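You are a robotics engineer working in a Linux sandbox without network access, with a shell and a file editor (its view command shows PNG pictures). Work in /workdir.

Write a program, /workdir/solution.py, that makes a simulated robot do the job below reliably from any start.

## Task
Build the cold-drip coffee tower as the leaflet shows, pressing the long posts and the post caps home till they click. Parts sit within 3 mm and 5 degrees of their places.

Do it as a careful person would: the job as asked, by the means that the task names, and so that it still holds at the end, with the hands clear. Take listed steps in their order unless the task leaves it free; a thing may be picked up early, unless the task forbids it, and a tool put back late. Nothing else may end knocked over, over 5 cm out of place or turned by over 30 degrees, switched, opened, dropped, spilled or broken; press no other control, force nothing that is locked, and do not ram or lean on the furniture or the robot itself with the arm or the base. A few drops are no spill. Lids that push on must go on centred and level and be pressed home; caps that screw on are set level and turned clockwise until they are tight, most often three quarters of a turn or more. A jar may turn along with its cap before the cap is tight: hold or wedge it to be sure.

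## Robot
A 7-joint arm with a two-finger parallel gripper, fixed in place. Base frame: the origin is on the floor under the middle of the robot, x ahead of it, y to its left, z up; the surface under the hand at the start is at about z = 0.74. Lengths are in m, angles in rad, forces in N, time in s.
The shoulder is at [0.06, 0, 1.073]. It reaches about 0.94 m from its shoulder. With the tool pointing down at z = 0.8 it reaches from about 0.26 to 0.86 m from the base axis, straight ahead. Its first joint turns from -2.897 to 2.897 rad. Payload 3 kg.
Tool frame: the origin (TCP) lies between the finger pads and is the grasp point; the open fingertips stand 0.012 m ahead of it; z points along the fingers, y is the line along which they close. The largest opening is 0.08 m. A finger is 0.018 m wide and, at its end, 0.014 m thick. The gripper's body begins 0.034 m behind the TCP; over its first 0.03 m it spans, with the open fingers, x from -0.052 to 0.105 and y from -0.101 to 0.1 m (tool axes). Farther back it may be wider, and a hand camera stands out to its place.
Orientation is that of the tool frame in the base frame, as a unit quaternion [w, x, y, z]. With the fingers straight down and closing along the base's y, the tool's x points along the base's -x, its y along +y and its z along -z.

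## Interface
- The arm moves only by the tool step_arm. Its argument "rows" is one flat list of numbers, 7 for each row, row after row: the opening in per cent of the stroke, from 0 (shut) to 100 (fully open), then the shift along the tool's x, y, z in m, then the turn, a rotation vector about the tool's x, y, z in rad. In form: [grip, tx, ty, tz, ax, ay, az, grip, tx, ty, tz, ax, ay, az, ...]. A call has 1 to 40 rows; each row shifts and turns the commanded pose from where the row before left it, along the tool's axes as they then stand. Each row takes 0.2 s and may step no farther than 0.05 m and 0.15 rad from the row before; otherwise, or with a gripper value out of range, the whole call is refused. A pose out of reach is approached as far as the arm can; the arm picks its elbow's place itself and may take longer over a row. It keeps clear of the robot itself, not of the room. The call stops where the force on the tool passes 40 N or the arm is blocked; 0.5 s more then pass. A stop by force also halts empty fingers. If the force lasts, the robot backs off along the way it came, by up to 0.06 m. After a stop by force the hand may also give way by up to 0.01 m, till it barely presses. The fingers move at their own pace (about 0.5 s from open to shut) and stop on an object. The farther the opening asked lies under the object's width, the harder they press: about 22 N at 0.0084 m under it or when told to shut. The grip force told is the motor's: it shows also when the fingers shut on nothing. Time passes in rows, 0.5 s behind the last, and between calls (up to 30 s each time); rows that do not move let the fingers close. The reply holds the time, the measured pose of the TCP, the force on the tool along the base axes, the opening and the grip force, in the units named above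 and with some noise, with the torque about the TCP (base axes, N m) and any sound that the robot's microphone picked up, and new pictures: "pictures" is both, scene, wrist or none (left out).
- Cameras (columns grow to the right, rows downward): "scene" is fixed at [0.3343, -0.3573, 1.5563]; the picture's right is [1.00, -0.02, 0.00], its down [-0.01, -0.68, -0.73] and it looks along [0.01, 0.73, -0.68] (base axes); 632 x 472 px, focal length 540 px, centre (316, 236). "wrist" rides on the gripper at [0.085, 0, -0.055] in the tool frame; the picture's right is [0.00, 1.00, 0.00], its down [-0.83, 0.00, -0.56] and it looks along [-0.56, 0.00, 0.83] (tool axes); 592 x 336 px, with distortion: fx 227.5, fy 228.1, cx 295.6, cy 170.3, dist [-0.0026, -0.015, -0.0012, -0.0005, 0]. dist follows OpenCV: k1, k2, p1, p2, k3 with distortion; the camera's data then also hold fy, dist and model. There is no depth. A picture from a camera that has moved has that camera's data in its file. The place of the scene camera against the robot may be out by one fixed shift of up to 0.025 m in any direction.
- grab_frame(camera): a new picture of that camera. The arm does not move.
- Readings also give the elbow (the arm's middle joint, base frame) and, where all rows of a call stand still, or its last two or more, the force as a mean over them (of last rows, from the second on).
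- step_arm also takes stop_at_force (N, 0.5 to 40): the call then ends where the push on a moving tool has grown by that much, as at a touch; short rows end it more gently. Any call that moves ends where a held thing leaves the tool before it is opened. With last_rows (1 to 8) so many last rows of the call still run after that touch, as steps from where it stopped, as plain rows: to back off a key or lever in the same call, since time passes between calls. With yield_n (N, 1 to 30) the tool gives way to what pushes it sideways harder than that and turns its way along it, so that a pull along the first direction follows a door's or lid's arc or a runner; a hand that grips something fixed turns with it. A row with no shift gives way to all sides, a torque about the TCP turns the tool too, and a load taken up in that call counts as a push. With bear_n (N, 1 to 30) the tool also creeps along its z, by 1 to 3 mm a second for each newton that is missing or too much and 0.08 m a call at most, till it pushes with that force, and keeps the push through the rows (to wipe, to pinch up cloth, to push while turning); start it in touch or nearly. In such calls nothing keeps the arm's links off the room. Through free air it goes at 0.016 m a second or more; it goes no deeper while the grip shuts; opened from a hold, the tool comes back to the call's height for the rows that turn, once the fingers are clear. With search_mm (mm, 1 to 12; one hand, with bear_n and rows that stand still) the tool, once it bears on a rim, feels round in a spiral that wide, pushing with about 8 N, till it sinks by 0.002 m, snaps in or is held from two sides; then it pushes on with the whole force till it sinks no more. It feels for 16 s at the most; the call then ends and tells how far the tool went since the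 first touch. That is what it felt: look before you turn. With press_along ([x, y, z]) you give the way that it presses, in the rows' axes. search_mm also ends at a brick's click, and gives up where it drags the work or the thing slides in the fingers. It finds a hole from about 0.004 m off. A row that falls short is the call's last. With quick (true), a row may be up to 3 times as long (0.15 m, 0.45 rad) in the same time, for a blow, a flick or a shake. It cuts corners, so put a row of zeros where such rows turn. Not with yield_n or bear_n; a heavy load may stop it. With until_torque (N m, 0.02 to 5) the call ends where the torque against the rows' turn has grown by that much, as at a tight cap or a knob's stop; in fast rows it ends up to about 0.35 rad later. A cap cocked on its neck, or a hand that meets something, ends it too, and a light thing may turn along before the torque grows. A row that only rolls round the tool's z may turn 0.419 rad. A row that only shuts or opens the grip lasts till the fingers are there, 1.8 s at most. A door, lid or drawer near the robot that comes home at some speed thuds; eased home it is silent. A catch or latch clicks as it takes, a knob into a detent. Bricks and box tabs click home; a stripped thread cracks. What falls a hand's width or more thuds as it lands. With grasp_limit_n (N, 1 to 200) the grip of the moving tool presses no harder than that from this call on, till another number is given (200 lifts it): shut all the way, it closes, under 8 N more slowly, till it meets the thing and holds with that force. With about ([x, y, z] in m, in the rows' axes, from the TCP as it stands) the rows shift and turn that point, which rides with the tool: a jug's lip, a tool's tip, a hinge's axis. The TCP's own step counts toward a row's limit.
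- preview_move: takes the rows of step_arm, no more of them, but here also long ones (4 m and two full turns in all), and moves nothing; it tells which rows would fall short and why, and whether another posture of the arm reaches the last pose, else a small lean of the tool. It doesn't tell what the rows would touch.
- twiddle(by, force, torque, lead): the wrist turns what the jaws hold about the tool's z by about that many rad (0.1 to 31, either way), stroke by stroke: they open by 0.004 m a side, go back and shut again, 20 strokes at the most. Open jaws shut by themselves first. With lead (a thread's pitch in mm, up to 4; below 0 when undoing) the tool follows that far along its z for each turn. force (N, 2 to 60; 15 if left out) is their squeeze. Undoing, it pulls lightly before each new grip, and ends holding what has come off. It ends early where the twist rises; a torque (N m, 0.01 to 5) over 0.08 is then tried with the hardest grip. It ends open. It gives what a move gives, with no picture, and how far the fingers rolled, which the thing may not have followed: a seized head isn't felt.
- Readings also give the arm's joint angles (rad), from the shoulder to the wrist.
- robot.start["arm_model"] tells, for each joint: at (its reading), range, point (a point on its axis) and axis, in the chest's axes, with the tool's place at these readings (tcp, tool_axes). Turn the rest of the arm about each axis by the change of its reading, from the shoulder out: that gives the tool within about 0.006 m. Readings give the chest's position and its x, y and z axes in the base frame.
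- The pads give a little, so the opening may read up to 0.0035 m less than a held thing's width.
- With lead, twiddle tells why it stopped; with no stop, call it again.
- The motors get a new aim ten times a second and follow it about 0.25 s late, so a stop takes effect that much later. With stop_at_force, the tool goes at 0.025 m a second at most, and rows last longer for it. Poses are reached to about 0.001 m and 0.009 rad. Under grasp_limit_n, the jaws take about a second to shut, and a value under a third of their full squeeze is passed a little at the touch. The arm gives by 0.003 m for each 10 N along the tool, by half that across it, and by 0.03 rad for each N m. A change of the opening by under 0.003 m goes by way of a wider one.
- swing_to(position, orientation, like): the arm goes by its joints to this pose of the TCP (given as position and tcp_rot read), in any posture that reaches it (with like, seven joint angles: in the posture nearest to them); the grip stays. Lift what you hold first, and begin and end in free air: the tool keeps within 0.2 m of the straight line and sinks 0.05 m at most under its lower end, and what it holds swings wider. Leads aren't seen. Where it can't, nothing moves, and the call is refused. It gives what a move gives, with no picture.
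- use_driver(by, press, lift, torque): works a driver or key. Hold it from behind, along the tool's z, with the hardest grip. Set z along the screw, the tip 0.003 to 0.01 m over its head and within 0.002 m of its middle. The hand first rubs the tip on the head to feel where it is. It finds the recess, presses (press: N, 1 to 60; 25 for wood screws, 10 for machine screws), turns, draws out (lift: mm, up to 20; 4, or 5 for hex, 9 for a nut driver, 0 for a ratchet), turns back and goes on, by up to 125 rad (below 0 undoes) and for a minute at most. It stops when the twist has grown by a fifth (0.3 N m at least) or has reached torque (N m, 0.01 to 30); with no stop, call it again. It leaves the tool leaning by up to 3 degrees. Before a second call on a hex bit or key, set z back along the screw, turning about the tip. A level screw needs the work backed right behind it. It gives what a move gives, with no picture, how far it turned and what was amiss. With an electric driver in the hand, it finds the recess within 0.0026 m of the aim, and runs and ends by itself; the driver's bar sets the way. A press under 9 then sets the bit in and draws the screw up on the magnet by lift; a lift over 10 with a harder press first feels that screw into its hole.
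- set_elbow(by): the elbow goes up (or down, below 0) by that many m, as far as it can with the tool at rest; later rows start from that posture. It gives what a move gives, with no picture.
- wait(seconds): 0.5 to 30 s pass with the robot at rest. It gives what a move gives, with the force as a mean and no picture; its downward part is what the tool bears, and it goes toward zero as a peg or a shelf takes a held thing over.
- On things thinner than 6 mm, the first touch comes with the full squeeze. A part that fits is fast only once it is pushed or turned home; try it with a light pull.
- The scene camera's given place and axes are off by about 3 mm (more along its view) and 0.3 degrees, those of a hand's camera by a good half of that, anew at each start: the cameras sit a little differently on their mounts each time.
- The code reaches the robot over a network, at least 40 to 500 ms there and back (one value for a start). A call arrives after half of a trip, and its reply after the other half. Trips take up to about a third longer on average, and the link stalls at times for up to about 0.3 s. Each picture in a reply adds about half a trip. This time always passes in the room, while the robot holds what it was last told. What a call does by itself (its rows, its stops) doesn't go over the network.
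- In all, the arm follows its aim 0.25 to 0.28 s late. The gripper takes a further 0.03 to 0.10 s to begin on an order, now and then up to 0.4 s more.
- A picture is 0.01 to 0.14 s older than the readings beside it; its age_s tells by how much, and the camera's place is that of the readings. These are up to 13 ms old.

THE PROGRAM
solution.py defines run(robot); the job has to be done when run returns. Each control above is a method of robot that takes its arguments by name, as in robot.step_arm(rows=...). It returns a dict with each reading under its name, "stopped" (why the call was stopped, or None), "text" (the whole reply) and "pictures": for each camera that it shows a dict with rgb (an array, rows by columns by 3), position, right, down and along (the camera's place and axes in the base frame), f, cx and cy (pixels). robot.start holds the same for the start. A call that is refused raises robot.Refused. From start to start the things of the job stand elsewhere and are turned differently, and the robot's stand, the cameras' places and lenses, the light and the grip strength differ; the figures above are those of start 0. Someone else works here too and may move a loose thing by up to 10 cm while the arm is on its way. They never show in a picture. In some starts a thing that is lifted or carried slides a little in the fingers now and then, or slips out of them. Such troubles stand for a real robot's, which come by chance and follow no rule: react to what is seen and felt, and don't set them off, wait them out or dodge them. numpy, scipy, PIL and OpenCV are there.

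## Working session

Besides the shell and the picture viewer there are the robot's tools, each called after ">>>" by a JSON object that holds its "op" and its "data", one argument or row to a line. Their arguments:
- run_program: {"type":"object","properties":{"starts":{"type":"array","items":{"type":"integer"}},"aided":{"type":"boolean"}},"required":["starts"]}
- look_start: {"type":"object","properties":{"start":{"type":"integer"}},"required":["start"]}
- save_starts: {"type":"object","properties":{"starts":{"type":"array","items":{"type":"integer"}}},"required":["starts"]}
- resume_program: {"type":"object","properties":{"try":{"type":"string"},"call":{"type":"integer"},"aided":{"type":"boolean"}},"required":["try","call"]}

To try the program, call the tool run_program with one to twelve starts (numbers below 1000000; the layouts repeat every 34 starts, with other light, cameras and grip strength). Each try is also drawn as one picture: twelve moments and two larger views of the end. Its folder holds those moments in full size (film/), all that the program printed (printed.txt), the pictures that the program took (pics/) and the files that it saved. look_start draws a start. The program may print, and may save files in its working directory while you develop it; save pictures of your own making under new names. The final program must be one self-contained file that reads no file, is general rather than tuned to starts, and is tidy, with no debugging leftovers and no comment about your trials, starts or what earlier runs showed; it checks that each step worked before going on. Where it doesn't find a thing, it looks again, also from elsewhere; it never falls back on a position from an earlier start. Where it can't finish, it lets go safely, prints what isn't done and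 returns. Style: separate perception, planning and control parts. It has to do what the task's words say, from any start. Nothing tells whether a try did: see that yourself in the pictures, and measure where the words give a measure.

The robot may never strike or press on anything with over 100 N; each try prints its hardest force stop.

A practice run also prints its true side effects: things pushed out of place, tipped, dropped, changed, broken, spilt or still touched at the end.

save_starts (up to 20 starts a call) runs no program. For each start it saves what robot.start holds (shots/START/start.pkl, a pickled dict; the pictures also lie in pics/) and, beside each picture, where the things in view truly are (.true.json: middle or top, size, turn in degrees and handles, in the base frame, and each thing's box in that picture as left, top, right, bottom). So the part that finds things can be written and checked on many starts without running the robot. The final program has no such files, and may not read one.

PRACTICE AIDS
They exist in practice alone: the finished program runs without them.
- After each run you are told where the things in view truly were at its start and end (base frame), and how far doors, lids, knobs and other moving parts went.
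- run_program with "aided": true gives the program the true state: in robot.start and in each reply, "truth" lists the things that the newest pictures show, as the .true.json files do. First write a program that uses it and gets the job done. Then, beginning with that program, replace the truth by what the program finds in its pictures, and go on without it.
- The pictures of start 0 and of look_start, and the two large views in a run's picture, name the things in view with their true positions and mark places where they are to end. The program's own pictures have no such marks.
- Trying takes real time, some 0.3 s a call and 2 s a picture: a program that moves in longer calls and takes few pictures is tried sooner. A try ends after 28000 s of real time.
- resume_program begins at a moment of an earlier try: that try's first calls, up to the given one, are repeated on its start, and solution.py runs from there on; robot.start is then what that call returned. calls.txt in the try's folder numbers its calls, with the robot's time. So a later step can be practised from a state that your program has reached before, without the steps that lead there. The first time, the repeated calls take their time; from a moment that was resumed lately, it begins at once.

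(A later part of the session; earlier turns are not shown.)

```bash
cd /workdir; cat src/a_geom.py src/b_shape.py src/c_kit.py
```

```text
"""Builds the cold-drip coffee tower in the order of its leaflet.

Sections: geometry, the kit, perception, planning, control, the job.
"""
from copy import copy
from dataclasses import dataclass, field, replace
from functools import cached_property
from itertools import chain, combinations, product

import cv2
import numpy as np
from scipy import ndimage
from scipy.spatial import KDTree
from scipy.spatial.transform import Rotation

# ============================================================== geometry

MM = 1e-3
DEG = np.pi / 180
UP = np.array([0.0, 0.0, 1.0])


def rotation(vector):
    return cv2.Rodrigues(np.asarray(vector, float))[0]


def turn_of(matrix):
    return Rotation.from_matrix(matrix).as_rotvec()


def unit(v):
    v = np.asarray(v, float)
    return v / np.maximum(np.linalg.norm(v, axis=-1, keepdims=True), 1e-12)


def norm(v):
    return float(np.linalg.norm(v))


def cross(a, b):
    return np.array([a[1] * b[2] - a[2] * b[1], a[2] * b[0] - a[0] * b[2], a[0] * b[1] - a[1] * b[0]])


def wrap(angle, period=2 * np.pi):
    return (angle + period / 2) % period - period / 2


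def heading(angle):
    return np.array([np.cos(angle), np.sin(angle), 0.0])


def swing_between(a, b):
    """The least rotation that takes the unit vector a to b."""
    axis = np.cross(a, b)
    return rotation(unit(axis) * np.arctan2(norm(axis), a @ b))


class Pose:
    """A rigid placement: rotation matrix R and origin p."""

    def __init__(self, p=(0, 0, 0), R=None):
        self.p = np.array(p, float)
        self.R = np.eye(3) if R is None else np.array(R, float)

    def __matmul__(self, other):
        return Pose(self.R @ other.p + self.p, self.R @ other.R)

    def __call__(self, points):
        return np.asarray(points) @ self.R.T + self.p

    def inverse(self):
        return Pose(-self.R.T @ self.p, self.R.T)

    def shifted(self, by):
        return Pose(self.p + by, self.R)

    def nudged(self, six):
        """Shifted and turned in its own axes."""
        return self @ Pose(six[:3], rotation(six[3:6]))

    @property
    def axis(self):
        return self.R[:, 2]

    @property
    def yaw(self):
        return float(np.arctan2(self.R[1, 0], self.R[0, 0]))

    @property
    def lean(self):
        return float(np.arccos(np.clip(self.R[2, 2], -1, 1)))


def standing(point, yaw=0.0):
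    return Pose(point, rotation(UP * yaw))


def pointing(point, axis):
    return Pose(point, swing_between(UP, unit(axis + 1e-9 * heading(0))))


def hand_down(yaw, pitch=0.0):
    """The tool pointing down, its camera looking toward yaw; a pitch above zero swings the fingers that way."""
    return rotation(UP * yaw) @ rotation([0, -pitch, 0]) @ np.diag([-1.0, 1.0, -1.0])


def between(a, b, share):
    return Pose(a.p + share * (b.p - a.p), a.R @ rotation(share * turn_of(a.R.T @ b.R)))


def flat(v):
    return np.asarray(v) * [1, 1, 0]


# ============================================================== the kit

class Lathe:
    """A solid of revolution. Its section is a closed polygon of (radius, height) corners in mm, counter-clockwise.

    Its edges in a picture are its silhouettes and the rings at the corners listed in marks.
    """

    def __init__(self, section, marks=(), centre=(0, 0, 0), clear=False, hollow=False):
        self.corners = np.array(section, float) * MM
        self.marks, self.clear, self.hollow = marks, clear, hollow
        self.centre = np.array(centre, float) * MM
        sides = np.roll(self.corners, -1, 0) - self.corners
        self.normals = unit(np.c_[sides[:, 1], -sides[:, 0]])
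        self.low, self.high = self.corners[:, 1].min(), self.corners[:, 1].max()
        self.radius = self.corners[:, 0].max()
        self.cell = 0.25 * MM
        cells = np.round((self.corners - [0, self.low]) / self.cell).astype(np.int32) + [0, 4]
        filled = np.zeros((cells[:, 1].max() + 5, cells[:, 0].max() + 5), np.uint8)
        self.filled = cv2.erode(cv2.fillPoly(filled, [cells], 1), np.ones((3, 3), np.uint8)) > 0

    def hides(self, points, eye):
        """Which of the points lie behind this solid, seen from the eye."""
        if self.clear or self.hollow:
            return np.zeros(len(points), bool)
        start = points - self.centre
        ray = unit(eye - points)
        flat = np.maximum((ray[:, :2] ** 2).sum(1), 1e-9)
        mid = -(start[:, :2] * ray[:, :2]).sum(1) / flat
        half = np.sqrt(np.maximum(mid ** 2 - ((start[:, :2] ** 2).sum(1) - self.radius ** 2) / flat, 0))
        rise = np.where(np.abs(ray[:, 2]) < 1e-6, 1e-6, ray[:, 2])
        ends = np.sort([(self.low - start[:, 2]) / rise, (self.high - start[:, 2]) / rise], 0)
        first = np.maximum(np.maximum(mid - half, ends[0]), 0)
        last = np.minimum(np.minimum(mid + half, ends[1]), np.linalg.norm(eye - points, axis=1))
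        hidden = np.zeros(len(points), bool)
        met = last > first
        along = first[met, None] + (last - first)[met, None] * np.linspace(0.02, 0.98, 24)
        path = start[met, None] + along[..., None] * ray[met, None]
        row = np.clip((path[..., 2] - self.low) / self.cell + 4.5, 0, self.filled.shape[0] - 1).astype(int)
        col = np.clip(np.hypot(path[..., 0], path[..., 1]) / self.cell + 0.5, 0, self.filled.shape[1] - 1).astype(int)
        hidden[met] = self.filled[row, col].any(1)
        return hidden

    def edges(self, eye, spacing):
        """Points on the edges seen from the eye, their tangents and the outward directions there."""
        eye = eye - self.centre
        found = []
        for i, (r, z) in enumerate(self.corners):
            before, after = self.normals[i - 1], self.normals[i]
            r1, z1 = self.corners[(i + 1) % len(self.corners)]
            convex = before[0] * after[1] - before[1] * after[0] > 0
            if r > 0 and (i in self.marks or (convex and not self.hollow)):
                angle = np.linspace(0, 2 * np.pi, max(12, int(2 * np.pi * r / spacing)), endpoint=False)
                out = np.c_[np.cos(angle), np.sin(angle), 0 * angle]
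                ring = r * out + z * UP
                facing = [((n[0] * out + n[1] * UP) * (eye - ring)).sum(1) > 0 for n in (before, after)]
                keep = facing[0] ^ facing[1]
                if i in self.marks:
                    keep = facing[0] | facing[1] | self.clear
                both = before + after
                found.append((ring[keep], np.cross(UP, out)[keep], (both[0] * out + both[1] * UP)[keep]))
            if after[0] > 0.05 and max(r, r1) > 0 and not self.hollow:
                cosine = (r + after[1] / after[0] * (z - eye[2])) / max(np.hypot(*eye[:2]), 1e-9)
                if abs(cosine) < 1:
                    for side in (-1, 1):
                        out = heading(np.arctan2(eye[1], eye[0]) + side * np.arccos(cosine))
                        a, b = r * out + z * UP, r1 * out + z1 * UP
                        count = max(1, int(norm(np.cross(b - a, unit(eye - a))) / spacing))
                        line = a + (np.arange(count)[:, None] + 0.5) / count * (b - a)
                        found.append((line, np.tile(unit(b - a), (count, 1)),
                                      np.tile(after[0] * out + after[1] * UP, (count, 1))))
        points, tangents, outward = (np.vstack(column) for column in zip(*found))
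        return points + self.centre, tangents, outward


def solid(*outer, **options):
    """A lathe that is filled up to its axis, from its outer corners, bottom to top."""
    return Lathe([*outer, (0, outer[-1][1]), (0, outer[0][1])], **options)


def bore(radius, top, centre):
    """The mouth of a hole."""
    return Lathe([(radius + 1, top), (radius, top), (radius, top - 1)], marks=(1,), centre=centre, hollow=True)


@dataclass
class Hold:
    """Where the fingers take a part, in mm: how low on it they reach, its width there, and how far off its axis."""
    height: float
    width: float
    offset: float = 0


@dataclass(eq=False)
class Kind:
    """One sort of part. Its measures are in mm, heights counted from its foot.

    rings are circles (radius, height) that stand out in a picture from above, and
    patches are areas (inner radius, outer radius, height, tint) of a known colour.
    """
    name: str
    count: int
    lathes: list
    patches: list
    rings: list = ()
    usual: float = 0    # the score that its rings and patches usually reach
    raised: float = 0   # how far its foot stands over the table before it is used
    entry: float = 0    # how deep it sinks into its seat
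    holds: tuple = ()   # for when it stands upright
    spare: tuple = ()   # more holds, for when it has fallen over

    @property
    def height(self):
        return max(lathe.high for lathe in self.lathes)

    @property
    def radius(self):
        return max(lathe.radius for lathe in self.lathes)

    @property
    def stands(self):
        """Whether it can stand on the table by itself."""
        return self.corners[0, 0] > 8 * MM

    @property
    def tints(self):
        return {tint for *_, tint in self.patches}

    @cached_property
    def corners(self):
        return np.vstack([lathe.corners for lathe in self.lathes if not lathe.hollow])

    def hull(self, count):
        """Rings of that many points round its corners."""
        return np.array([r * heading(2 * np.pi * k / count) + z * UP for r, z in self.corners if r for k in range(count)])


# Tints against the white table: lightness, red over blue, and green over both, as logarithms.
WALNUT, CORK, BRASS = (-1.22, 0.47, -0.04), (-0.47, 0.57, 0.05), (-0.6, 0.9, 0.25)
BLACK, STEEL, MESH = (-1.5, -0.06, -0.02), (-0.59, -0.05, -0.01), (-0.24, 0.04, 0.01)
GLASS, DEEP_GLASS, COLLAR = (-0.22, -0.05, 0.02), (-0.41, -0.04, 0.02), (-1.0, -0.04, 0.0)

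SOCKETS = np.array([66 * heading(k * 120 * DEG) for k in range(3)])

BASE = Kind('tower base', 1,
            [Lathe([(84, 3), (84, 22), (39.8, 22), (39.8, 17), (0, 17), (0, 3)]), *(bore(5.1, 22, s) for s in SOCKETS)],
            rings=[(84, 20), (39, 20)], usual=0.55, patches=[(44, 78, 20, WALNUT), (0, 34, 20, CORK)])
SHELF = Kind('round shelf', 2,
             [Lathe([(84, 0), (84, 12), (28.3, 12), (28.3, 0)]), *(bore(5.7, 12, s) for s in SOCKETS)],
             rings=[(84, 8), (28, 8)], usual=0.68, patches=[(34, 78, 8, WALNUT)], holds=(Hold(2.5, 55.7, -56.2), Hold(2.5, 55.7, 56.2)), entry=25)
LONG_POST = Kind('long post', 3,
                 [solid((3.8, 0), (5, 1.5), (5, 13), (10, 13), (10, 164), (5, 164), (5, 187), (3.3, 189))],
                 patches=[(0, 5, 45, WALNUT), (0, 5, 95, WALNUT), (0, 5, 155, WALNUT)],
                 raised=5, entry=13, holds=(Hold(165, 10),), spare=tuple(Hold(z, 20) for z in (16, 40, 65, 90, 115, 143)))
SHORT_POST = Kind('short post', 3,
                  [solid((10, 0), (10, 16), (10, 106), (5, 106), (5, 127), (3.3, 129), marks=(1,))],
                  patches=[(0, 5, 32, WALNUT), (0, 5, 82, WALNUT)],
                  raised=18, entry=13, holds=(Hold(108, 10),), spare=tuple(Hold(z, 20) for z in (4, 25, 45, 65, 86)))
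NEEDLE = Kind('valve needle', 1, [solid((0.5, 0), (3, 9), (3, 109), (8, 109), (8, 126.5), (7, 127.5))],
              patches=[(0, 5, 116, BRASS)], raised=4, entry=107, holds=(Hold(111, 16),),
              spare=tuple(Hold(z, 6) for z in (30, 60, 88)))
CAP = Kind('post cap', 3, [solid((10, 0), (10, 16.4), (5.1, 22))],
           rings=[(10, 8)], usual=0.25, patches=[(0, 7, 8, BRASS)], holds=(Hold(3, 20),), entry=11)
FILTER = Kind('filter disc', 1, [solid((21, 0), (22, 1.5), (22, 5), (2.5, 5), (2.5, 44), (7, 44), (7, 57.5))],
              rings=[(22, 4), (7, 50)], usual=0.26, patches=[(8, 18, 4, MESH)], holds=(Hold(51, 14),), entry=67)
SHOWER_LID = Kind('shower lid', 1,
                  [Lathe([(22, 0), (23, 1.5), (23, 7), (28, 7), (28, 19), (25, 19), (21, 3), (0, 3), (0, 0)], marks=(5,))],
                  rings=[(24.5, 20)], usual=0.55, patches=[(0, 20, 14, STEEL)], holds=(Hold(8, 56),), entry=7)
FUNNEL_LID = Kind('funnel lid', 1, [solid((20, 0), (22, 2), (22, 8), (27.8, 8), (27.8, 19), (26.8, 20))],
                  rings=[(28, 14)], usual=0.65, patches=[(0, 23, 14, BLACK)], holds=(Hold(9, 55),), entry=8)
FLASK_LID = Kind('flask lid', 1, [solid((20, 0), (22, 2), (22, 8), (28.8, 8), (28.8, 19), (27.8, 20)), bore(4.5, 20, (0, 0, 0))],
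                 rings=[(29, 14)], usual=0.62, patches=[(7, 24, 14, WALNUT)], holds=(Hold(9, 57),), entry=8)
CARAFE = Kind('glass carafe', 1,
              [solid((36, 0), (38.8, 3), (38.8, 52), (32, 70), (25.8, 86.3), (25.8, 105), marks=(5,), clear=True)],
              rings=[(38, 4), (38.8, 50), (25, 100)], usual=0.35, patches=[(0, 30, 50, GLASS)], holds=(Hold(91, 51.6),), entry=5)
CYLINDER = Kind('grounds cylinder', 1,
                [Lathe([(34, 17.6), (34, 25.3), (27.6, 25.3), (27.6, 17.6)]),
                 solid((27.5, 25.3), (27.5, 74.6), marks=(1,), clear=True)],
                rings=[(34, 20), (27, 75)], usual=0.33, patches=[(28, 33, 20, COLLAR), (0, 20, 50, DEEP_GLASS)],
                entry=17.5, holds=(Hold(58, 55),), spare=(Hold(28, 55), Hold(43, 55)))
FLASK = Kind('water flask', 1,
             [Lathe([(34.1, 15.3), (34.1, 21), (27.5, 21), (27.5, 15.3)]),
              solid((27.7, 21), (33.5, 27), (41.2, 38), (45.7, 48), (45.5, 58), (44.1, 68), (36.4, 78), (27.2, 87.7),
                    (27.2, 104.6), marks=(8,), clear=True)],
             rings=[(34, 20), (45.7, 50), (26.5, 100)], usual=0.26, patches=[(0, 38, 50, GLASS)], holds=(Hold(90, 54.4),), entry=15.3)

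KINDS = [BASE, SHELF, LONG_POST, SHORT_POST, FLASK, CARAFE, CYLINDER,
         FUNNEL_LID, FLASK_LID, SHOWER_LID, FILTER, NEEDLE, CAP]
RACK_SLOTS = [(LONG_POST, -38, 56), (LONG_POST, 22, 56), (LONG_POST, 82, 56),
              (SHORT_POST, -56, 0), (SHORT_POST, 0, 0), (SHORT_POST, 56, 0), (NEEDLE, 109, 0)]
RACK_TOP = np.array([(u, v, 18, 22) for u in np.linspace(-60, 115, 8) for v in (-6, 27, 60)] + [(109, 0, 52, 9)])
TABLE = 0.74
STROKE = 0.08
UPRIGHT = 12 * DEG


@dataclass(eq=False)
class Part:
    kind: Kind
    pose: Pose            # of its foot
    slot: tuple = None    # its place in the rack, while it stands there
    staged: bool = False  # whether the hand has already put it in a better place

    @property
    def middle(self):
        return self.pose(UP * self.kind.height / 2)

    @property
    def upright(self):
        return self.pose.lean < UPRIGHT


def racked(rack, slots):
    return [Part(kind, rack @ Pose(np.array([u, v, kind.raised]) * MM), (kind, u, v)) for kind, u, v in slots]


@dataclass
class Step:
    """One line of the leaflet: a kind goes on the part that guides it, its foot that many mm over the table."""
    kind: Kind
    guide: Kind
    height: float
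    socket: bool = False
    clicks: bool = False
    drop: float = 1.5   # how far over its seat it is let go, to settle by its own weight


LEAFLET = [*[Step(LONG_POST, BASE, 9.5, socket=True, clicks=True, drop=3)] * 3,
           Step(CARAFE, BASE, 17.2),
           Step(FUNNEL_LID, CARAFE, 114.2),
           Step(SHELF, LONG_POST, 172.5),
           Step(CYLINDER, SHELF, 166.5),
           Step(FILTER, CYLINDER, 174, drop=18),
           Step(SHOWER_LID, CYLINDER, 234.5),
           *[Step(SHORT_POST, SHELF, 184.2, socket=True)] * 3,
           Step(SHELF, SHORT_POST, 289.8),
           *[Step(CAP, SHELF, 301.5, socket=True, clicks=True, drop=0)] * 3,
           Step(FLASK, SHELF, 285.7),
           Step(FLASK_LID, FLASK, 382.3),
           Step(NEEDLE, FLASK_LID, 295)]


def steps_left(tower):
    left = list(LEAFLET)
    for part in tower[1:]:
        left.remove(next(step for step in left if step.kind is part.kind))
    return left


def seats(step, tower):
    """The free places in the tower for the part of this step."""
    guides = [part.pose for part in tower if part.kind is step.guide]
    yaw = tower[0].pose.yaw
    if step.kind is SHELF:
        places = [np.mean([post.p for post in guides], 0)]
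        yaw += np.mean([wrap(np.arctan2(*(post.p - places[0])[1::-1]) - yaw, 120 * DEG) for post in guides])
    else:
        places = guides[-1](SOCKETS * MM) if step.socket else [guides[-1].p]
    poses = [standing(flat(place) + (TABLE + step.height * MM) * UP, yaw) for place in places]
    return [pose for pose in poses if not any(part.kind is step.kind and norm(part.pose.p - pose.p) < 0.02 for part in tower)]


def sits_at(part, pose):
    return norm(part.pose.p - pose.p) < 2.7 * MM and part.pose.lean < 4 * DEG
```

```bash
cd /workdir; cat src/d_view.py; sed -n 1,230p src/e_find.py
```

```text
# ============================================================== perception

class View:
    """A picture with its camera. A hand camera's view also knows the tool's pose and the fingers in it."""

    def __init__(self, picture, tool=None, opening=None):
        left, _, right = np.linalg.svd(np.array([picture['right'], picture['down'], picture['along']]).T)
        self.given = Pose(picture['position'], left @ right)
        self.camera = self.given
        self.tool, self.opening = tool, opening
        self.focal = np.array([picture['f'], picture.get('fy', picture['f'])])
        self.middle = np.array([picture['cx'], picture['cy']])
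        self.dist = np.array(picture.get('dist', np.zeros(5)), float)
        self.rgb = np.asarray(picture['rgb'])
        self.usable = np.zeros(self.rgb.shape[:2], np.uint8)
        self.usable[3:-3, 3:-3] = 1
        if tool is not None:
            self.mask_fingers()

    @cached_property
    def light(self):
        return cv2.GaussianBlur((np.float32(self.rgb) / 255) ** 1.7, (0, 0), 0.7)

    @cached_property
    def tint(self):
        """Each pixel's colour against the white of the table."""
        colours = np.float32(self.rgb[self.usable > 0])
        level = colours.sum(1)
        white = np.median(colours[level >= np.percentile(level, 75)], 0)
        ratio = np.log((cv2.GaussianBlur(np.float32(self.rgb), (0, 0), 0.8) + 1) / (white + 1))
        return (ratio @ np.array([[1 / 3, 1, -0.5], [1 / 3, 0, 1], [1 / 3, -1, -0.5]])).astype(np.float32)

    def mask_fingers(self):
        to_camera = self.given.inverse() @ self.tool
        pad = [(x, y, z) for x in (-11, 11) for y in (-0.5, 16) for z in (-8, 14)]
        shank = [(x, y, z) for x in (-12, 12) for y, z in ((8, -4), (17, -4), (12, -22), (29, -22), (12, -40), (29, -40))]
        for side in (-1, 1):
            for piece in (pad, shank):
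                corners = (np.array(piece) * MM + [0, self.opening / 2, 0]) * [1, side, 1]
                hull = cv2.convexHull(self.pixels(to_camera(corners)).round().astype(np.int32))
                cv2.fillConvexPoly(self.usable, hull, 0)

    def pixels(self, q):
        """Pixels of points given in the camera's axes. Points far outside the field land outside the picture."""
        xy = q[..., :2] / np.maximum(q[..., 2:], 1e-3)
        x, y = xy[..., 0], xy[..., 1]
        r = np.minimum(x * x + y * y, 3.0)
        k1, k2, p1, p2, k3 = self.dist
        gain = 1 + r * (k1 + r * (k2 + r * k3))
        inside = x * x + y * y < 3.0
        bent = np.stack([x * gain + inside * (2 * p1 * x * y + p2 * (r + 2 * x * x)),
                         y * gain + inside * (2 * p2 * x * y + p1 * (r + 2 * y * y))], -1)
        return bent * self.focal + self.middle

    def project(self, points):
        return self.pixels(self.camera.inverse()(points))

    def rays(self, pixels):
        matrix = np.array([[self.focal[0], 0, self.middle[0]], [0, self.focal[1], self.middle[1]], [0, 0, 1]])
        xy = cv2.undistortPoints(np.array(pixels, float).reshape(-1, 1, 2), matrix, self.dist)[:, 0]
        return unit(np.c_[xy, np.ones(len(xy))] @ self.camera.R.T)

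    def sees(self, pixels):
        return sample(self.usable, pixels, cv2.INTER_NEAREST) > 0


def sample(image, pixels, how=cv2.INTER_LINEAR):
    """The image's values at an array of pixels of any shape."""
    flat = np.clip(pixels.reshape(-1, 2), -1e4, 1e4).astype(np.float32)
    count = len(flat)
    grid = np.resize(flat, (count // 1024 + 1, 1024, 2)) if count else np.zeros((1, 1, 2), np.float32)
    values = cv2.remap(image, grid, None, how)
    return values.reshape(-1, *image.shape[2:])[:count].reshape(*pixels.shape[:-1], *image.shape[2:])


@dataclass
class Trace:
    """A shape's expected edge points in one view, and where the picture has an edge near each."""
    points: np.ndarray
    normals: np.ndarray
    pixels: np.ndarray
    found: np.ndarray = None
    strength: np.ndarray = None


def outline(view, lathes, in_camera, screens=(), gap=2.5):
    """The visible edge points of lathes that have the given pose in the camera's axes.

    screens are pairs (lathes, pose in the camera's axes) of other things that may stand in front.
    """
    eye = in_camera.inverse().p
    spacing = gap * max(norm(eye - lathes[0].centre - UP * lathes[0].high / 2), 0.06) / view.focal[0]
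    points, tangents, outward = (np.vstack(c) for c in zip(*(lathe.edges(eye, spacing) for lathe in lathes)))
    keep = view.sees(view.pixels(in_camera(points)))
    for lathe in lathes:
        keep[keep] = ~lathe.hides(points[keep], eye)
    for others, pose in screens:
        there = pose.inverse()
        for lathe in others:
            keep[keep] = ~lathe.hides((there @ in_camera)(points[keep]), there.p)
    points, tangents, outward = points[keep], tangents[keep], outward[keep]
    pixels = view.pixels(in_camera(points))
    along = unit(view.pixels(in_camera(points + 1e-4 * tangents)) - pixels)
    normals = np.c_[along[:, 1], -along[:, 0]]
    flip = ((view.pixels(in_camera(points + 1e-4 * outward)) - pixels) * normals).sum(1) < 0
    normals[flip] *= -1
    return Trace(points, normals, pixels)


def match_edges(view, trace, reach):
    """Finds the clearest edge across each point of the trace, within reach pixels."""
    steps = np.arange(-reach - 1.5, reach + 1.51, 0.5)
    along = trace.normals[:, ::-1] * [1, -1]
    spots = trace.pixels[:, None] + steps[:, None] * trace.normals[:, None]
    profile = sum(sample(view.light, spots + k * along[:, None], cv2.INTER_CUBIC) for k in (-0.8, 0.8)) / 2
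    level = 1.2 * (np.maximum(profile.mean(1, keepdims=True), 0) + 0.03) ** 0.7
    slope = np.linalg.norm((profile[:, 4:] - profile[:, :-4]) / level, axis=2)
    slope *= view.sees(spots[:, 4:]) & view.sees(spots[:, :-4])
    middle, offsets = slope[:, 1:-1], steps[3:-3]
    peak = (middle >= slope[:, :-2]) & (middle > slope[:, 2:]) & (slope[:, :-2] > 0) & (slope[:, 2:] > 0)
    best = np.argmax(peak * np.sqrt(middle) * np.exp(-0.5 * (offsets / reach) ** 2), 1)
    rows = np.arange(len(best))
    a, b, c = (slope[rows, best + k] for k in range(3))
    offset = offsets[best] + 0.25 * (a - c) / np.minimum(a - 2 * b + c, -1e-9) * peak[rows, best]
    trace.found = trace.pixels + offset[:, None] * trace.normals
    trace.strength = b * peak[rows, best]


@dataclass
class Fit:
    x: np.ndarray
    support: float
    count: int
    spread: np.ndarray
    traces: list = field(default_factory=list)


FAINT_EDGE = 0.035


def fit_edges(sightings, sigma, reaches):
    """Finds the parameters for which modelled edges lie on the pictures' edges.

    A sighting is (view, lathes, placing, screens); placing(x) is the lathes' pose in the camera's axes.
    sigma is the spread expected of each parameter. One more, by how much the edges look too far out, is added.
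    """
    sigma = np.append(sigma, 0.5)
    x = np.zeros(len(sigma))

    def misses(x):
        return np.concatenate([((view.pixels(placing(x[:-1])(t.points)) - t.found) * t.normals).sum(1) + x[-1]
                               for (view, _, placing, _), t in zip(sightings, traces)])

    for reach in reaches:
        traces = [outline(view, lathes, placing(x[:-1]), screens) for view, lathes, placing, screens in sightings]
        if sum(len(t.points) for t in traces) < 8:
            return Fit(x[:-1], 0.0, 0, sigma[:-1])
        for (view, *_), trace in zip(sightings, traces):
            trace.pixels += x[-1] * trace.normals
            match_edges(view, trace, reach)
        strength = np.concatenate([t.strength for t in traces])
        trust = np.clip((strength - FAINT_EDGE) / 0.15, 0, 1)
        miss = misses(x)
        slopes = np.array([(misses(x + 1e-3 * step) - miss) / 1e-3 for step in np.diag(sigma)]).T
        move = np.zeros(len(x))
        for scale in np.geomspace(reach, max(0.25 * reach, 0.45), 5):
            weight = trust / (1 + ((miss + slopes @ move) / scale) ** 2) ** 2
            normal = slopes.T @ (weight[:, None] * slopes) + np.eye(len(x))
            move = -np.linalg.solve(normal, slopes.T @ (weight * miss) + x / sigma)
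        x = x + move * sigma
    good = (np.abs(miss + slopes @ move) < 1.0) & (strength > FAINT_EDGE)
    spread = np.sqrt(np.diag(np.linalg.inv(normal))) * sigma
    return Fit(x[:-1], float(good.mean()), len(good), spread[:-1], traces)


def likeness(tints, tint):
    """How well colours agree with a tint, from 0 to 1. Dark and strong colours vary more."""
    chroma = 0.03 + 0.025 * abs(tint[0]) + 0.15 * abs(tint[1])
    spread = np.float32([0.12 + 0.2 * abs(tint[0]), chroma, 0.8 * chroma])
    return np.exp(((tints - np.float32(tint)) / spread) ** 2 @ np.float32([-0.5] * 3))


class Chart:
    """Several views laid onto level planes over one square of the table, to find the parts standing there."""
    CELL = 2 * MM

    def __init__(self, views, middle, half, ground=TABLE):
        self.views, self.ground = views, ground
        self.size = 4 * int(half / self.CELL / 2)
        self.corner = flat(middle) - (self.size - 1) / 2 * self.CELL * np.array([1, 1, 0])

    def laid(self, height, images):
        """The weighted sum of one image for each view, laid onto the plane at that height, and the sum of the weights.

        images(view, lay) gives that image; lay carries one of the view's own onto the plane.
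        """
        steps = (np.arange(self.size // 4) * 4 + 1.5) * self.CELL
        x, y = np.meshgrid(steps, steps)
        points = self.corner + np.dstack([x, y, 0 * x + self.ground + height * MM])
        total, cover = 0, 0
        for view in self.views:
            pixels = view.project(points).clip(-1e4, 1e4).astype(np.float32)
            steep = (unit(view.camera.p - points)[..., 2].clip(0) ** 3).astype(np.float32)
            pixels, steep = (cv2.resize(coarse, (self.size, self.size)) for coarse in (pixels, steep))
            weight = steep * cv2.erode(cv2.remap(view.usable, pixels, None, cv2.INTER_NEAREST), None)
            total = total + weight * images(view, lambda image: cv2.remap(image, pixels, None, cv2.INTER_LINEAR))
            cover = cover + weight
        return total, cover

    def offsets(self, radius):
        steps = np.arange(-int(radius * MM / self.CELL) - 3, int(radius * MM / self.CELL) + 4) * self.CELL / MM
        return (steps[None] + 1j * steps[:, None]).astype(np.complex64)

    def roundness(self, radius, height):
        """How well the edges on a plane lie along a circle round each cell."""
        def directions(view, lay):
            light = lay(view.tint[..., 0])
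            u, v = cv2.Sobel(light, cv2.CV_32F, 1, 0), cv2.Sobel(light, cv2.CV_32F, 0, 1)
            return np.array([u * u - v * v, 2 * u * v]) / (u * u + v * v + 0.03)

        edges, cover = self.laid(height, directions)
        offsets = self.offsets(radius)
        ring = np.exp(-0.5 * ((np.abs(offsets) - radius) / 1.5) ** 2)
        ring /= ring.sum()
        turned = ring * np.exp(2j * np.angle(offsets))
        agreement = cv2.filter2D(edges[0], -1, turned.real.copy()) + cv2.filter2D(edges[1], -1, turned.imag.copy())
        return agreement.clip(0) / (cv2.filter2D(cover, -1, ring) + 0.1)

    def coloured(self, inner, outer, height, tint):
        """How well a ring-shaped area round each cell has that tint."""
        alike, cover = self.laid(height, lambda view, lay: lay(likeness(view.tint, tint)))
        distance = np.abs(self.offsets(outer))
        area = ((distance >= inner) & (distance <= outer)).astype(np.float32)
        area /= area.sum()
        return cv2.filter2D(alike, -1, area).clip(0) / (cv2.filter2D(cover, -1, area) + 0.05)

    def colour(self, kind):
        return np.prod([self.coloured(inner, outer, height + kind.raised, tint)
                        for inner, outer, height, tint in kind.patches], 0) ** (1 / len(kind.patches))

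    def point(self, row, column):
        return self.corner + [column * self.CELL, row * self.CELL, self.ground]

    def table_points(self, parts):
        """Points (x, y, z, distance to the edge) of the table: between the parts, and beside them where it is seen bare."""
        white, cover = self.laid(0, lambda view, lay: lay(np.float32(np.abs(view.tint / [0.35, 0.1, 0.1]).max(2) < 1)))
        cells = np.int32([(point - self.corner)[:2] / self.CELL for part in parts for point in part.pose(part.kind.hull(8))])
        among = cv2.fillConvexPoly(np.zeros(white.shape, np.uint8), cv2.convexHull(cells), 1) > 0
        beside = (ndimage.distance_transform_edt(~among) * self.CELL < 0.13) & (white > 0.7 * cover + 0.05)
        inset = ndimage.distance_transform_edt(among | beside) * self.CELL
        regions = ndimage.label(inset > 0.02)[0]
        rows, columns = 8 * np.array(np.nonzero((regions == np.bincount(regions[regions > 0]).argmax())[::8, ::8]))
        return np.array([(*self.point(row, column), inset[row, column]) for row, column in zip(rows, columns)])

    def guesses(self, kind, most):
        """The likeliest places of a kind on the table, the best first, each with its share of the usual score."""
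        shape = np.mean([self.roundness(radius, height) for radius, height in kind.rings], 0)
        score = shape * self.colour(kind) / kind.usual
        rows, columns = np.nonzero((score == ndimage.maximum_filter(score, 9)) & (score > 0.3))
        best = np.argsort(-score[rows, columns])[:most]
        return [(self.point(rows[i], columns[i]), float(score[rows[i], columns[i]])) for i in best]

    def rack_guesses(self, slots, most):
        """The likeliest poses of a rack in which these slots (kind, u, v) are filled."""
        maps = {kind: np.sqrt(self.colour(kind)) for kind in {kind for kind, _, _ in slots}}
        guesses = []
        for yaw in np.arange(0, 360, 2) * DEG:
            cells = np.round(standing((0, 0, 0), yaw)([(u, v, 0) for _, u, v in slots]) * MM / self.CELL).astype(int)
            score = sum(np.roll(maps[kind], (-y, -x), (0, 1)) for (kind, _, _), (x, y, _) in zip(slots, cells))
            guesses.append((score.max(), standing(self.point(*np.unravel_index(score.argmax(), score.shape)), yaw)))
        scores = np.array([score for score, _ in guesses])
        best = np.argsort(-scores * (scores == ndimage.maximum_filter1d(scores, 9, mode='wrap')))[:most]
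        return [guesses[i][1] for i in best]


def best_views(views, part, most):
    """The views that show a part whole and from nearest."""
    rim = [part.kind.radius * heading(angle) + z * UP for angle in range(6) for z in (0, part.kind.height)]
    merits = [view.sees(view.project(part.pose(rim))).mean() ** 2 / norm(view.camera.p - part.pose.p) for view in views]
    return [views[i] for i in np.argsort(merits)[::-1][:most] if merits[i] > 0]


def with_sockets(views, part):
    """A base or shelf, turned about its axis to where its three sockets break the wood's colour."""
    angles = np.arange(120) * 3 * DEG
    circle = part.pose(part.kind.height * UP + norm(SOCKETS[0]) * MM * np.array([heading(a) for a in angles]))
    total = np.zeros(len(angles))
    for view in views:
        pixels = view.project(circle)
        tints = sample(view.tint, pixels)
        odd = np.linalg.norm(tints - np.median(tints, 0), axis=1).clip(0, 0.6) * view.sees(pixels)
        total += ndimage.gaussian_filter1d(odd, 1, mode='wrap') - ndimage.gaussian_filter1d(odd, 4, mode='wrap')
    return Part(part.kind, part.pose @ standing((0, 0, 0), angles[np.argmax(total.reshape(3, -1).sum(0))]))


def screens_for(view, part, others):
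    """The other parts that may hide some of this one, each with its pose in the camera's axes."""
    to_camera = view.camera.inverse()
    middles = [other.middle - view.camera.p for other in [part, *others]]
    widths = [np.arctan2(np.hypot(other.kind.radius, other.kind.height / 2), 0.8 * norm(middle))
              for other, middle in zip([part, *others], middles)]
    return [(other.kind.lathes, to_camera @ other.pose) for other, middle, width in zip(others, middles[1:], widths[1:])
            if other is not part and unit(middle) @ unit(middles[0]) > np.cos(width + widths[0])]


def locate(views, parts, others=(), spread=4 * MM, swivel=0.0, reaches=(6, 4, 3, 2, 1.5)):
    """Shifts and turns the parts together, level, until they match the views. Returns that motion and the fit."""
    pivot = standing(np.mean([part.pose.p for part in parts], 0))

    def motion(x):
        return pivot.nudged([x[0], x[1], 0, 0, 0, x[2]]) @ pivot.inverse()

    def placing(view, part):
        return lambda x: view.camera.inverse() @ motion(x) @ part.pose

    sightings = [(view, part.kind.lathes, placing(view, part), screens_for(view, part, [*parts, *others]))
                 for view in views for part in parts]
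    fit = fit_edges(sightings, [spread, spread, swivel + 1e-6], reaches)
    return motion(fit.x), fit


def locate_freely(views, part, others, spread, tilt, reaches):
    """Shifts and tilts a part every way until it matches the views. Returns it in its new pose, and the fit."""
    half = Pose(UP * part.kind.height / 2)

    def pose(x):
        return (part.pose @ half).nudged(x) @ half.inverse()

    def placing(view):
        return lambda x: view.camera.inverse() @ pose(x)

    fit = fit_edges([(view, part.kind.lathes, placing(view), screens_for(view, part, others)) for view in views],
                    [spread] * 3 + [tilt, tilt, 0.05 if part.kind is SHELF else 1e-6], reaches)
    return Part(part.kind, pose(fit.x)), fit


def overlaps(part, others):
    return any(norm(flat(part.pose.p - other.pose.p)) < part.kind.radius + other.kind.radius - 6 * MM for other in others)


def identify(chart, wanted, known):
    """As many of the wanted kinds as can be found standing on the table, apart from the parts already known."""
    candidates = []
    for kind in dict.fromkeys(wanted):
        for point, score in chart.guesses(kind, wanted.count(kind) + 8):
            part = Part(kind, standing(point))
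            views = best_views(chart.views, part, 4)
            if views and not overlaps(part, known):
                turns = kind in (BASE, SHELF)
                part = with_sockets(views, part) if turns else part
                motion, fit = locate(views, [part], known, swivel=0.05 * turns, reaches=(3, 2, 1.5))
                if fit.support > 0.55:
                    candidates.append((fit.support + 0.3 * min(score, 1), Part(kind, motion @ part.pose)))
    found = []
    for merit, part in sorted(candidates, key=lambda candidate: -candidate[0]):
        taken = sum(other.kind is part.kind for other in found)
        if merit > 0.85 and taken < wanted.count(part.kind) and not overlaps(part, found):
            found.append(part)
    return found


def identify_rack(chart, slots, known):
    """The pose of the rack with these slots filled, or None."""
    best, support = None, 0.6
    for rack in chart.rack_guesses(slots, 3):
        parts = racked(rack, slots)
        views = best_views(chart.views, parts[len(parts) // 2], 4)
        if views and not any(overlaps(part, known) for part in parts):
            motion, fit = locate(views, parts, known, swivel=0.04, reaches=(4, 3, 2, 1.5))
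            if fit.support > support:
                best, support = motion @ rack, fit.support
    return best


def squared_up(kind, grasp):
    """A round part's pose in the tool's axes once the fingers have closed on it: midway between them, and along them."""
    if kind is SHELF:
        return grasp
    held_at = grasp(UP * grasp.inverse().p[2])
    turn = swing_between(grasp.axis, unit(grasp.axis * [1, 0, 1]))
    return Pose(held_at * [1, 0, 1] + turn @ (grasp.p - held_at), turn @ grasp.R)


def fit_in_hand(view, kind, grasp, spread, reaches):
    tool = view.camera.inverse() @ view.tool
    axes = Pose(R=grasp.R)

    def moved(x):
        return axes.nudged(x) @ axes.inverse() @ grasp

    fit = fit_edges([(view, kind.lathes, lambda x: tool @ moved(x), ())],
                    [*spread, 0.02 if kind is SHELF else 1e-6], reaches)
    return moved(fit.x), fit


def locate_in_hand(view, kind, grasp):
    """Where a held part is in the tool's axes, starting from the grasp last known."""
    firm, firm_fit = fit_in_hand(view, kind, grasp, [1 * MM, 1 * MM, 0.2 * MM, 0.006, 0.006], (6, 4, 3, 2, 1.5))
    slid, slid_fit = fit_in_hand(view, kind, grasp, [3 * MM, 3 * MM, 5 * MM, 0.04, 0.04], (20, 14, 10, 7, 5, 3, 2, 1.5))
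    return slid if slid_fit.support > firm_fit.support + 0.1 else firm


def calibrate(views, base):
```

```bash
cd /workdir; sed -n 231,470p src/e_find.py
```

```text
    """Finds how the hand camera really sits, from views of the base from all sides. Returns that and the base's pose."""
    def pose(x):
        return base.pose.nudged([x[0], x[1], 0, 0, 0, x[2]])

    def placing(view):
        return lambda x: view.given.nudged(x[3:]).inverse() @ pose(x)

    fit = fit_edges([(view, BASE.lathes, placing(view), ()) for view in views],
                    [4 * MM, 4 * MM, 0.05] + [3 * MM] * 3 + [0.005] * 3, (6, 4, 3, 2, 1.5, 1.5))
    return fit.x[3:], pose(fit.x), fit


def standing_points(first, second):
    """Points of the room, from corners that two nearby views have in common."""
    before, after = (view.rgb.mean(2).astype(np.uint8) for view in (first, second))
    corners = cv2.goodFeaturesToTrack(before, 800, 0.02, 4, mask=cv2.erode(first.usable, np.ones((13, 13))))
    if corners is None:
        return np.zeros((0, 3))
    rays = first.rays(corners)
    guess = second.project(first.camera.p + 0.3 * rays).astype(np.float32)[:, None]
    tracking = dict(winSize=(13, 13), maxLevel=2, flags=cv2.OPTFLOW_USE_INITIAL_FLOW)
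    there, tracked, _ = cv2.calcOpticalFlowPyrLK(before, after, corners, guess.copy(), **tracking)
    back = cv2.calcOpticalFlowPyrLK(after, before, there, there - (guess - corners), **tracking)[0]
    others = second.rays(there)
    normal = np.cross(rays, others)
    depth = (np.cross(second.camera.p - first.camera.p, others) * normal).sum(1) / ((normal ** 2).sum(1) + 1e-12)
    points = first.camera.p + depth[:, None] * rays
    sound = (tracked[:, 0] > 0) & second.sees(there[:, 0]) & (np.linalg.norm(back - corners, axis=2)[:, 0] < 0.5)
    return points[sound & (depth > 0.05) & (np.linalg.norm(second.project(points) - there[:, 0], axis=1) < 0.7)]


def clutter_in(pairs, parts):
    """Whatever else stands up from the table, such as the leaflet, as thin columns (x, y, top, radius)."""
    points = np.vstack([standing_points(*pair) for pair in pairs])
    keep = (points[:, 2] > TABLE + 0.02) & (points[:, 2] < TABLE + 0.3)
    for part in parts:
        keep &= np.hypot(*(points - part.pose.p)[:, :2].T) > part.kind.radius + 0.025
    points = points[keep]
    points = points[(np.linalg.norm(points[:, None] - points, axis=2) < 0.03).sum(1) > 4]
    points = points[np.argsort(-points[:, 2])]
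    points = points[np.unique(np.round(points[:, :2] / 0.02), axis=0, return_index=True)[1]]
    return np.c_[points, np.full(len(points), 0.012)]


def evidence(view, kind, known):
    """For each pixel, from -1 to 1: whether it shows a part of this kind that is not yet known.

    That goes by colour. On the flat top of a wooden disc, a wooden part is told by its shading.
    """
    def covered(solids):
        mask = np.zeros(view.usable.shape, np.uint8)
        for points in map(view.camera.inverse(), solids):
            if points[:, 2].min() > 0.01:
                cv2.fillConvexPoly(mask, cv2.convexHull(view.pixels(points).clip(-1e4, 1e4).astype(np.int32)), 1)
        return mask

    def ring(part, radius, centre=(0, 0, 0)):
        return part.pose([(centre + radius * heading(angle)) * MM + part.kind.height * UP for angle in np.arange(24) * 15 * DEG])

    def hulls(parts):
        return cv2.dilate(covered(part.pose(part.kind.hull(12)) for part in parts), None, iterations=3) > 0

    alike = cv2.dilate(np.max([likeness(view.tint, tint) for tint in kind.tints], 0), None)
    signs = np.clip(3 * alike - 1, -1, 1)
    same = [part for part in known if part.kind.tints & kind.tints]
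    discs = [part for part in same if part.kind in (BASE, SHELF)]
    shown = np.where(hulls(same), 0, np.where(hulls(known), signs.clip(0), signs))
    slopes = np.hypot(*np.gradient(cv2.GaussianBlur(view.tint[..., 0], (0, 0), 1.0)))
    shaded = np.minimum(signs, np.clip(cv2.GaussianBlur(slopes, (0, 0), 1.5) / 0.02 - 1, -0.3, 1))
    for disc in discs:
        inner = disc.kind.rings[1][0]
        rims = covered([ring(disc, inner + 6), *(ring(disc, 10, socket) for socket in SOCKETS)])
        hidden = hulls(part for part in same if part is not disc and part.pose(UP * part.kind.height)[2] > disc.middle[2] + 0.01)
        shown = np.where((cv2.erode(covered([ring(disc, 80)]) & ~rims, None, iterations=2) > 0) & ~hidden, shaded, shown)
        shown = np.where((covered([ring(disc, inner - 10)]) > 0) & ~hidden, signs.clip(-0.3), shown)
    return (shown * view.usable).astype(np.float32)


def directions(spacing):
    """Unit vectors all round, about that many rad apart, among them the level and the upright ones."""
    leans = np.linspace(0, np.pi, 2 * int(np.ceil(np.pi / 2 / spacing)) + 1)
    return np.array([np.sin(lean) * heading(angle) + np.cos(lean) * UP for lean in leans
                     for angle in np.linspace(0, 2 * np.pi, int(2 * np.pi * np.sin(lean) / spacing) + 1, endpoint=False)])


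def stray_guesses(views, kind, known, middle, half, ceiling):
    """Poses of any lean in which a part of this kind would fill space that has its colour from all sides, the best first."""
    cell = max(4 * MM, half / 100)
    corner = flat(middle) + [-half, -half, TABLE + cell / 2]
    size = np.array([2 * half, 2 * half, ceiling - TABLE]) // cell
    cells = corner + cell * np.moveaxis(np.indices(size.astype(int), dtype=np.float32), 0, -1)
    total, count = 0, 0
    for view in views:
        pixels = view.project(cells)
        total, count = total + sample(evidence(view, kind, known), pixels), count + view.sees(pixels)
    cloud = total / (count + 1)

    half_axis = UP * kind.height / 2
    body = kind.hull(6) - half_axis
    body = body[np.hypot(*body.T[:2]) > kind.radius / 2] * [0.7, 0.7, 0.85]
    if kind.height > 2.2 * kind.radius:
        body = np.vstack([body, np.linspace(-0.9, 0.9, 12)[:, None] * half_axis])
    extent = max(kind.radius, kind.height / 2)
    smooth = ndimage.uniform_filter(cloud, 2 * int(0.6 * kind.radius / cell) + 1, mode='nearest').ravel()
    centres = cells.reshape(-1, 3)[np.argsort(-smooth)[:3000]]
    guesses = []
    for axis in directions(min(0.012 / extent, 0.5)):
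        turned = pointing((0, 0, 0), axis)
        index = np.clip((centres[:, None] + turned(body) - corner) / cell + 0.5, 0, size - 1).astype(int)
        scores = cloud[index[..., 0], index[..., 1], index[..., 2]].mean(1)
        gap = centres[:, 2] + turned(kind.hull(8) - half_axis)[:, 2].min() - TABLE
        scores = np.where(gap > -cell, scores - 0.1 * np.tanh(gap / 0.02), -1)
        for _ in range(3):
            best = scores.argmax()
            guesses.append((scores[best], centres[best], axis))
            scores[np.linalg.norm(centres - centres[best], axis=1) < 0.03] = -1
    chosen = []
    for score, centre, axis in sorted(guesses, key=lambda guess: -guess[0]):
        if score > 0.05 and len(chosen) < 90 and sum(norm(centre - other) < 0.03 for other, _ in chosen) < 40:
            chosen.append((centre, axis))
    return [pointing(centre - axis * kind.height / 2, axis) for centre, axis in chosen if kind is not SHELF or axis[2] > 0]


def find_astray(views, kind, known, guesses):
    """The part of that kind that the views show near one of the guessed poses, or None."""
    def refined(part, most, *limits):
        seen = best_views(views, part, most)
        part, fit = locate_freely(seen, with_sockets(seen, part) if kind is SHELF else part, known, *limits)
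        twin = any(other.kind is kind and norm(other.middle - part.middle) < 0.01 for other in known)
        return part, fit.support * fit.count / (fit.count + 8) * (not twin)

    rough = sorted((refined(Part(kind, pose), 3, 8 * MM, 0.15, (10, 6, 3, 2)) for pose in guesses), key=lambda pair: -pair[1])
    part, support = max((refined(part, 6, 3 * MM, 0.06, (5, 3, 2, 1.5, 1.5)) for part, _ in rough[:6]),
                        key=lambda pair: pair[1], default=(None, 0))
    if support < 0.55:
        return None
    return Part(kind, standing(part.pose.p, part.pose.yaw)) if part.pose.lean < 2 * DEG else part


def poses_near(part):
    """Poses that are easily mistaken for that of a part: a little to each side, and end for end."""
    reverse = part.pose.nudged([0, 0, part.kind.height, np.pi, 0, 0])
    return ([part.pose.shifted(shift * 3.5 * MM) for shift in np.vstack([0 * UP, np.eye(3), -np.eye(3)])]
            + [reverse.shifted(shift * MM * reverse.axis) for shift in (-12, 0, 12) if part.kind is not SHELF])


class Bench:
    """What is known to be on the table: the loose parts, the tower from its base up, and other things."""

    def __init__(self):
        self.loose, self.tower = [], []
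        self.rack, self.slots = None, list(RACK_SLOTS)
        self.clutter = np.zeros((0, 4))
        self.spots = np.zeros((0, 4))   # points of the table, each with its distance to the edge
        self.shunned = []               # poses of the tool at which something went wrong

    @property
    def parts(self):
        return self.tower + self.loose

    def missing(self):
        return [kind for kind in KINDS for _ in range(kind.count - sum(part.kind is kind for part in self.parts))]

    def add(self, part):
        self.loose.append(part)
        if part.slot and part.slot not in self.slots:
            self.slots.append(part.slot)

    def remove(self, part):
        self.loose.remove(part)
        self.slots = [slot for slot in self.slots if slot != part.slot]

    def move_tower(self, motion):
        for part in self.tower:
            part.pose = motion @ part.pose

    def take_in(self, chart):
        """Adds the missing parts that stand in the chart, on the table or in the rack."""
        if len(self.slots) > 1 and not any(part.slot for part in self.loose):
            rack = identify_rack(chart, self.slots, self.parts)
            if rack:
                self.rack, self.loose = rack, self.loose + racked(rack, self.slots)
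        self.loose += identify(chart, [kind for kind in self.missing() if not kind.raised], self.parts)

    def homes(self, kind):
        """Parts of this kind as they would stand in the empty slots of the rack."""
        empty = [slot for slot in RACK_SLOTS if slot[0] is kind and all(part.slot != slot for part in self.loose)]
        return racked(self.rack, empty) if self.rack else []

    def open_seats(self, kind):
        return [seat for step in steps_left(self.tower)[:1] if step.kind is kind for seat in seats(step, self.tower)]

    def stray(self, views, kind, middle, half):
        """A missing part of this kind that the views show in any pose, or None."""
        ceiling = max(part.middle[2] for part in self.tower) + 0.12
        guesses = stray_guesses(views, kind, self.parts, middle, half, ceiling)
        return find_astray(views, kind, self.parts, self.open_seats(kind) + [home.pose for home in self.homes(kind)] + guesses)

    def take_back(self, part):
        """Adds a part that was astray: to the tower or the rack if it has fallen into a place there."""
        if any(sits_at(part, seat) for seat in self.open_seats(part.kind)):
            self.tower.append(part)
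        else:
            self.add(next((home for home in self.homes(part.kind) if sits_at(part, home.pose)), part))

    def check(self, views, place):
        """Forgets the parts near a place that the views show to be gone. Of the tower, only the uncovered ones count."""
        uncovered = [part for part in self.tower[1:] if not any(
            other.pose.p[2] > part.pose.p[2] + 5 * MM and norm(flat(other.pose.p - part.pose.p)) < other.kind.radius
            for other in self.tower)]
        for part in self.loose + uncovered:
            if norm(flat(part.middle - place)) < 0.2:
                motion, fit = locate(best_views(views, part, 4), [part], self.parts, swivel=0.03 * (part.kind is SHELF))
                if part in uncovered:
                    if fit.count > 40 and fit.support < 0.35:
                        self.tower.remove(part)
                elif fit.support > 0.5:
                    part.pose = motion @ part.pose
                elif fit.count > 20:
                    self.loose.remove(part)

    def follow_tower(self, views):
        """Finds the tower again, wherever it has been pushed, by its topmost disc. Tells whether it did."""
        disc = [part for part in self.tower if part.kind in (BASE, SHELF)][-1]
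        motions = [Pose()]
        for point, _ in Chart(views, disc.pose.p, 0.25, disc.pose.p[2]).guesses(disc.kind, 2):
            yaw = with_sockets(views, Part(disc.kind, standing(point))).pose.yaw
            motions += [standing(point, yaw + turn * DEG) @ disc.pose.inverse() for turn in (0, 120, 240)]
        best, support = None, 0.45
        for motion in motions:
            parts = [Part(part.kind, motion @ part.pose) for part in self.tower]
            further, fit = locate(best_views(views, parts[0], 3), parts, swivel=0.04)
            if fit.support > support:
                best, support = further @ motion, fit.support + 0.02
        if best:
            self.move_tower(best)
        return best is not None
```

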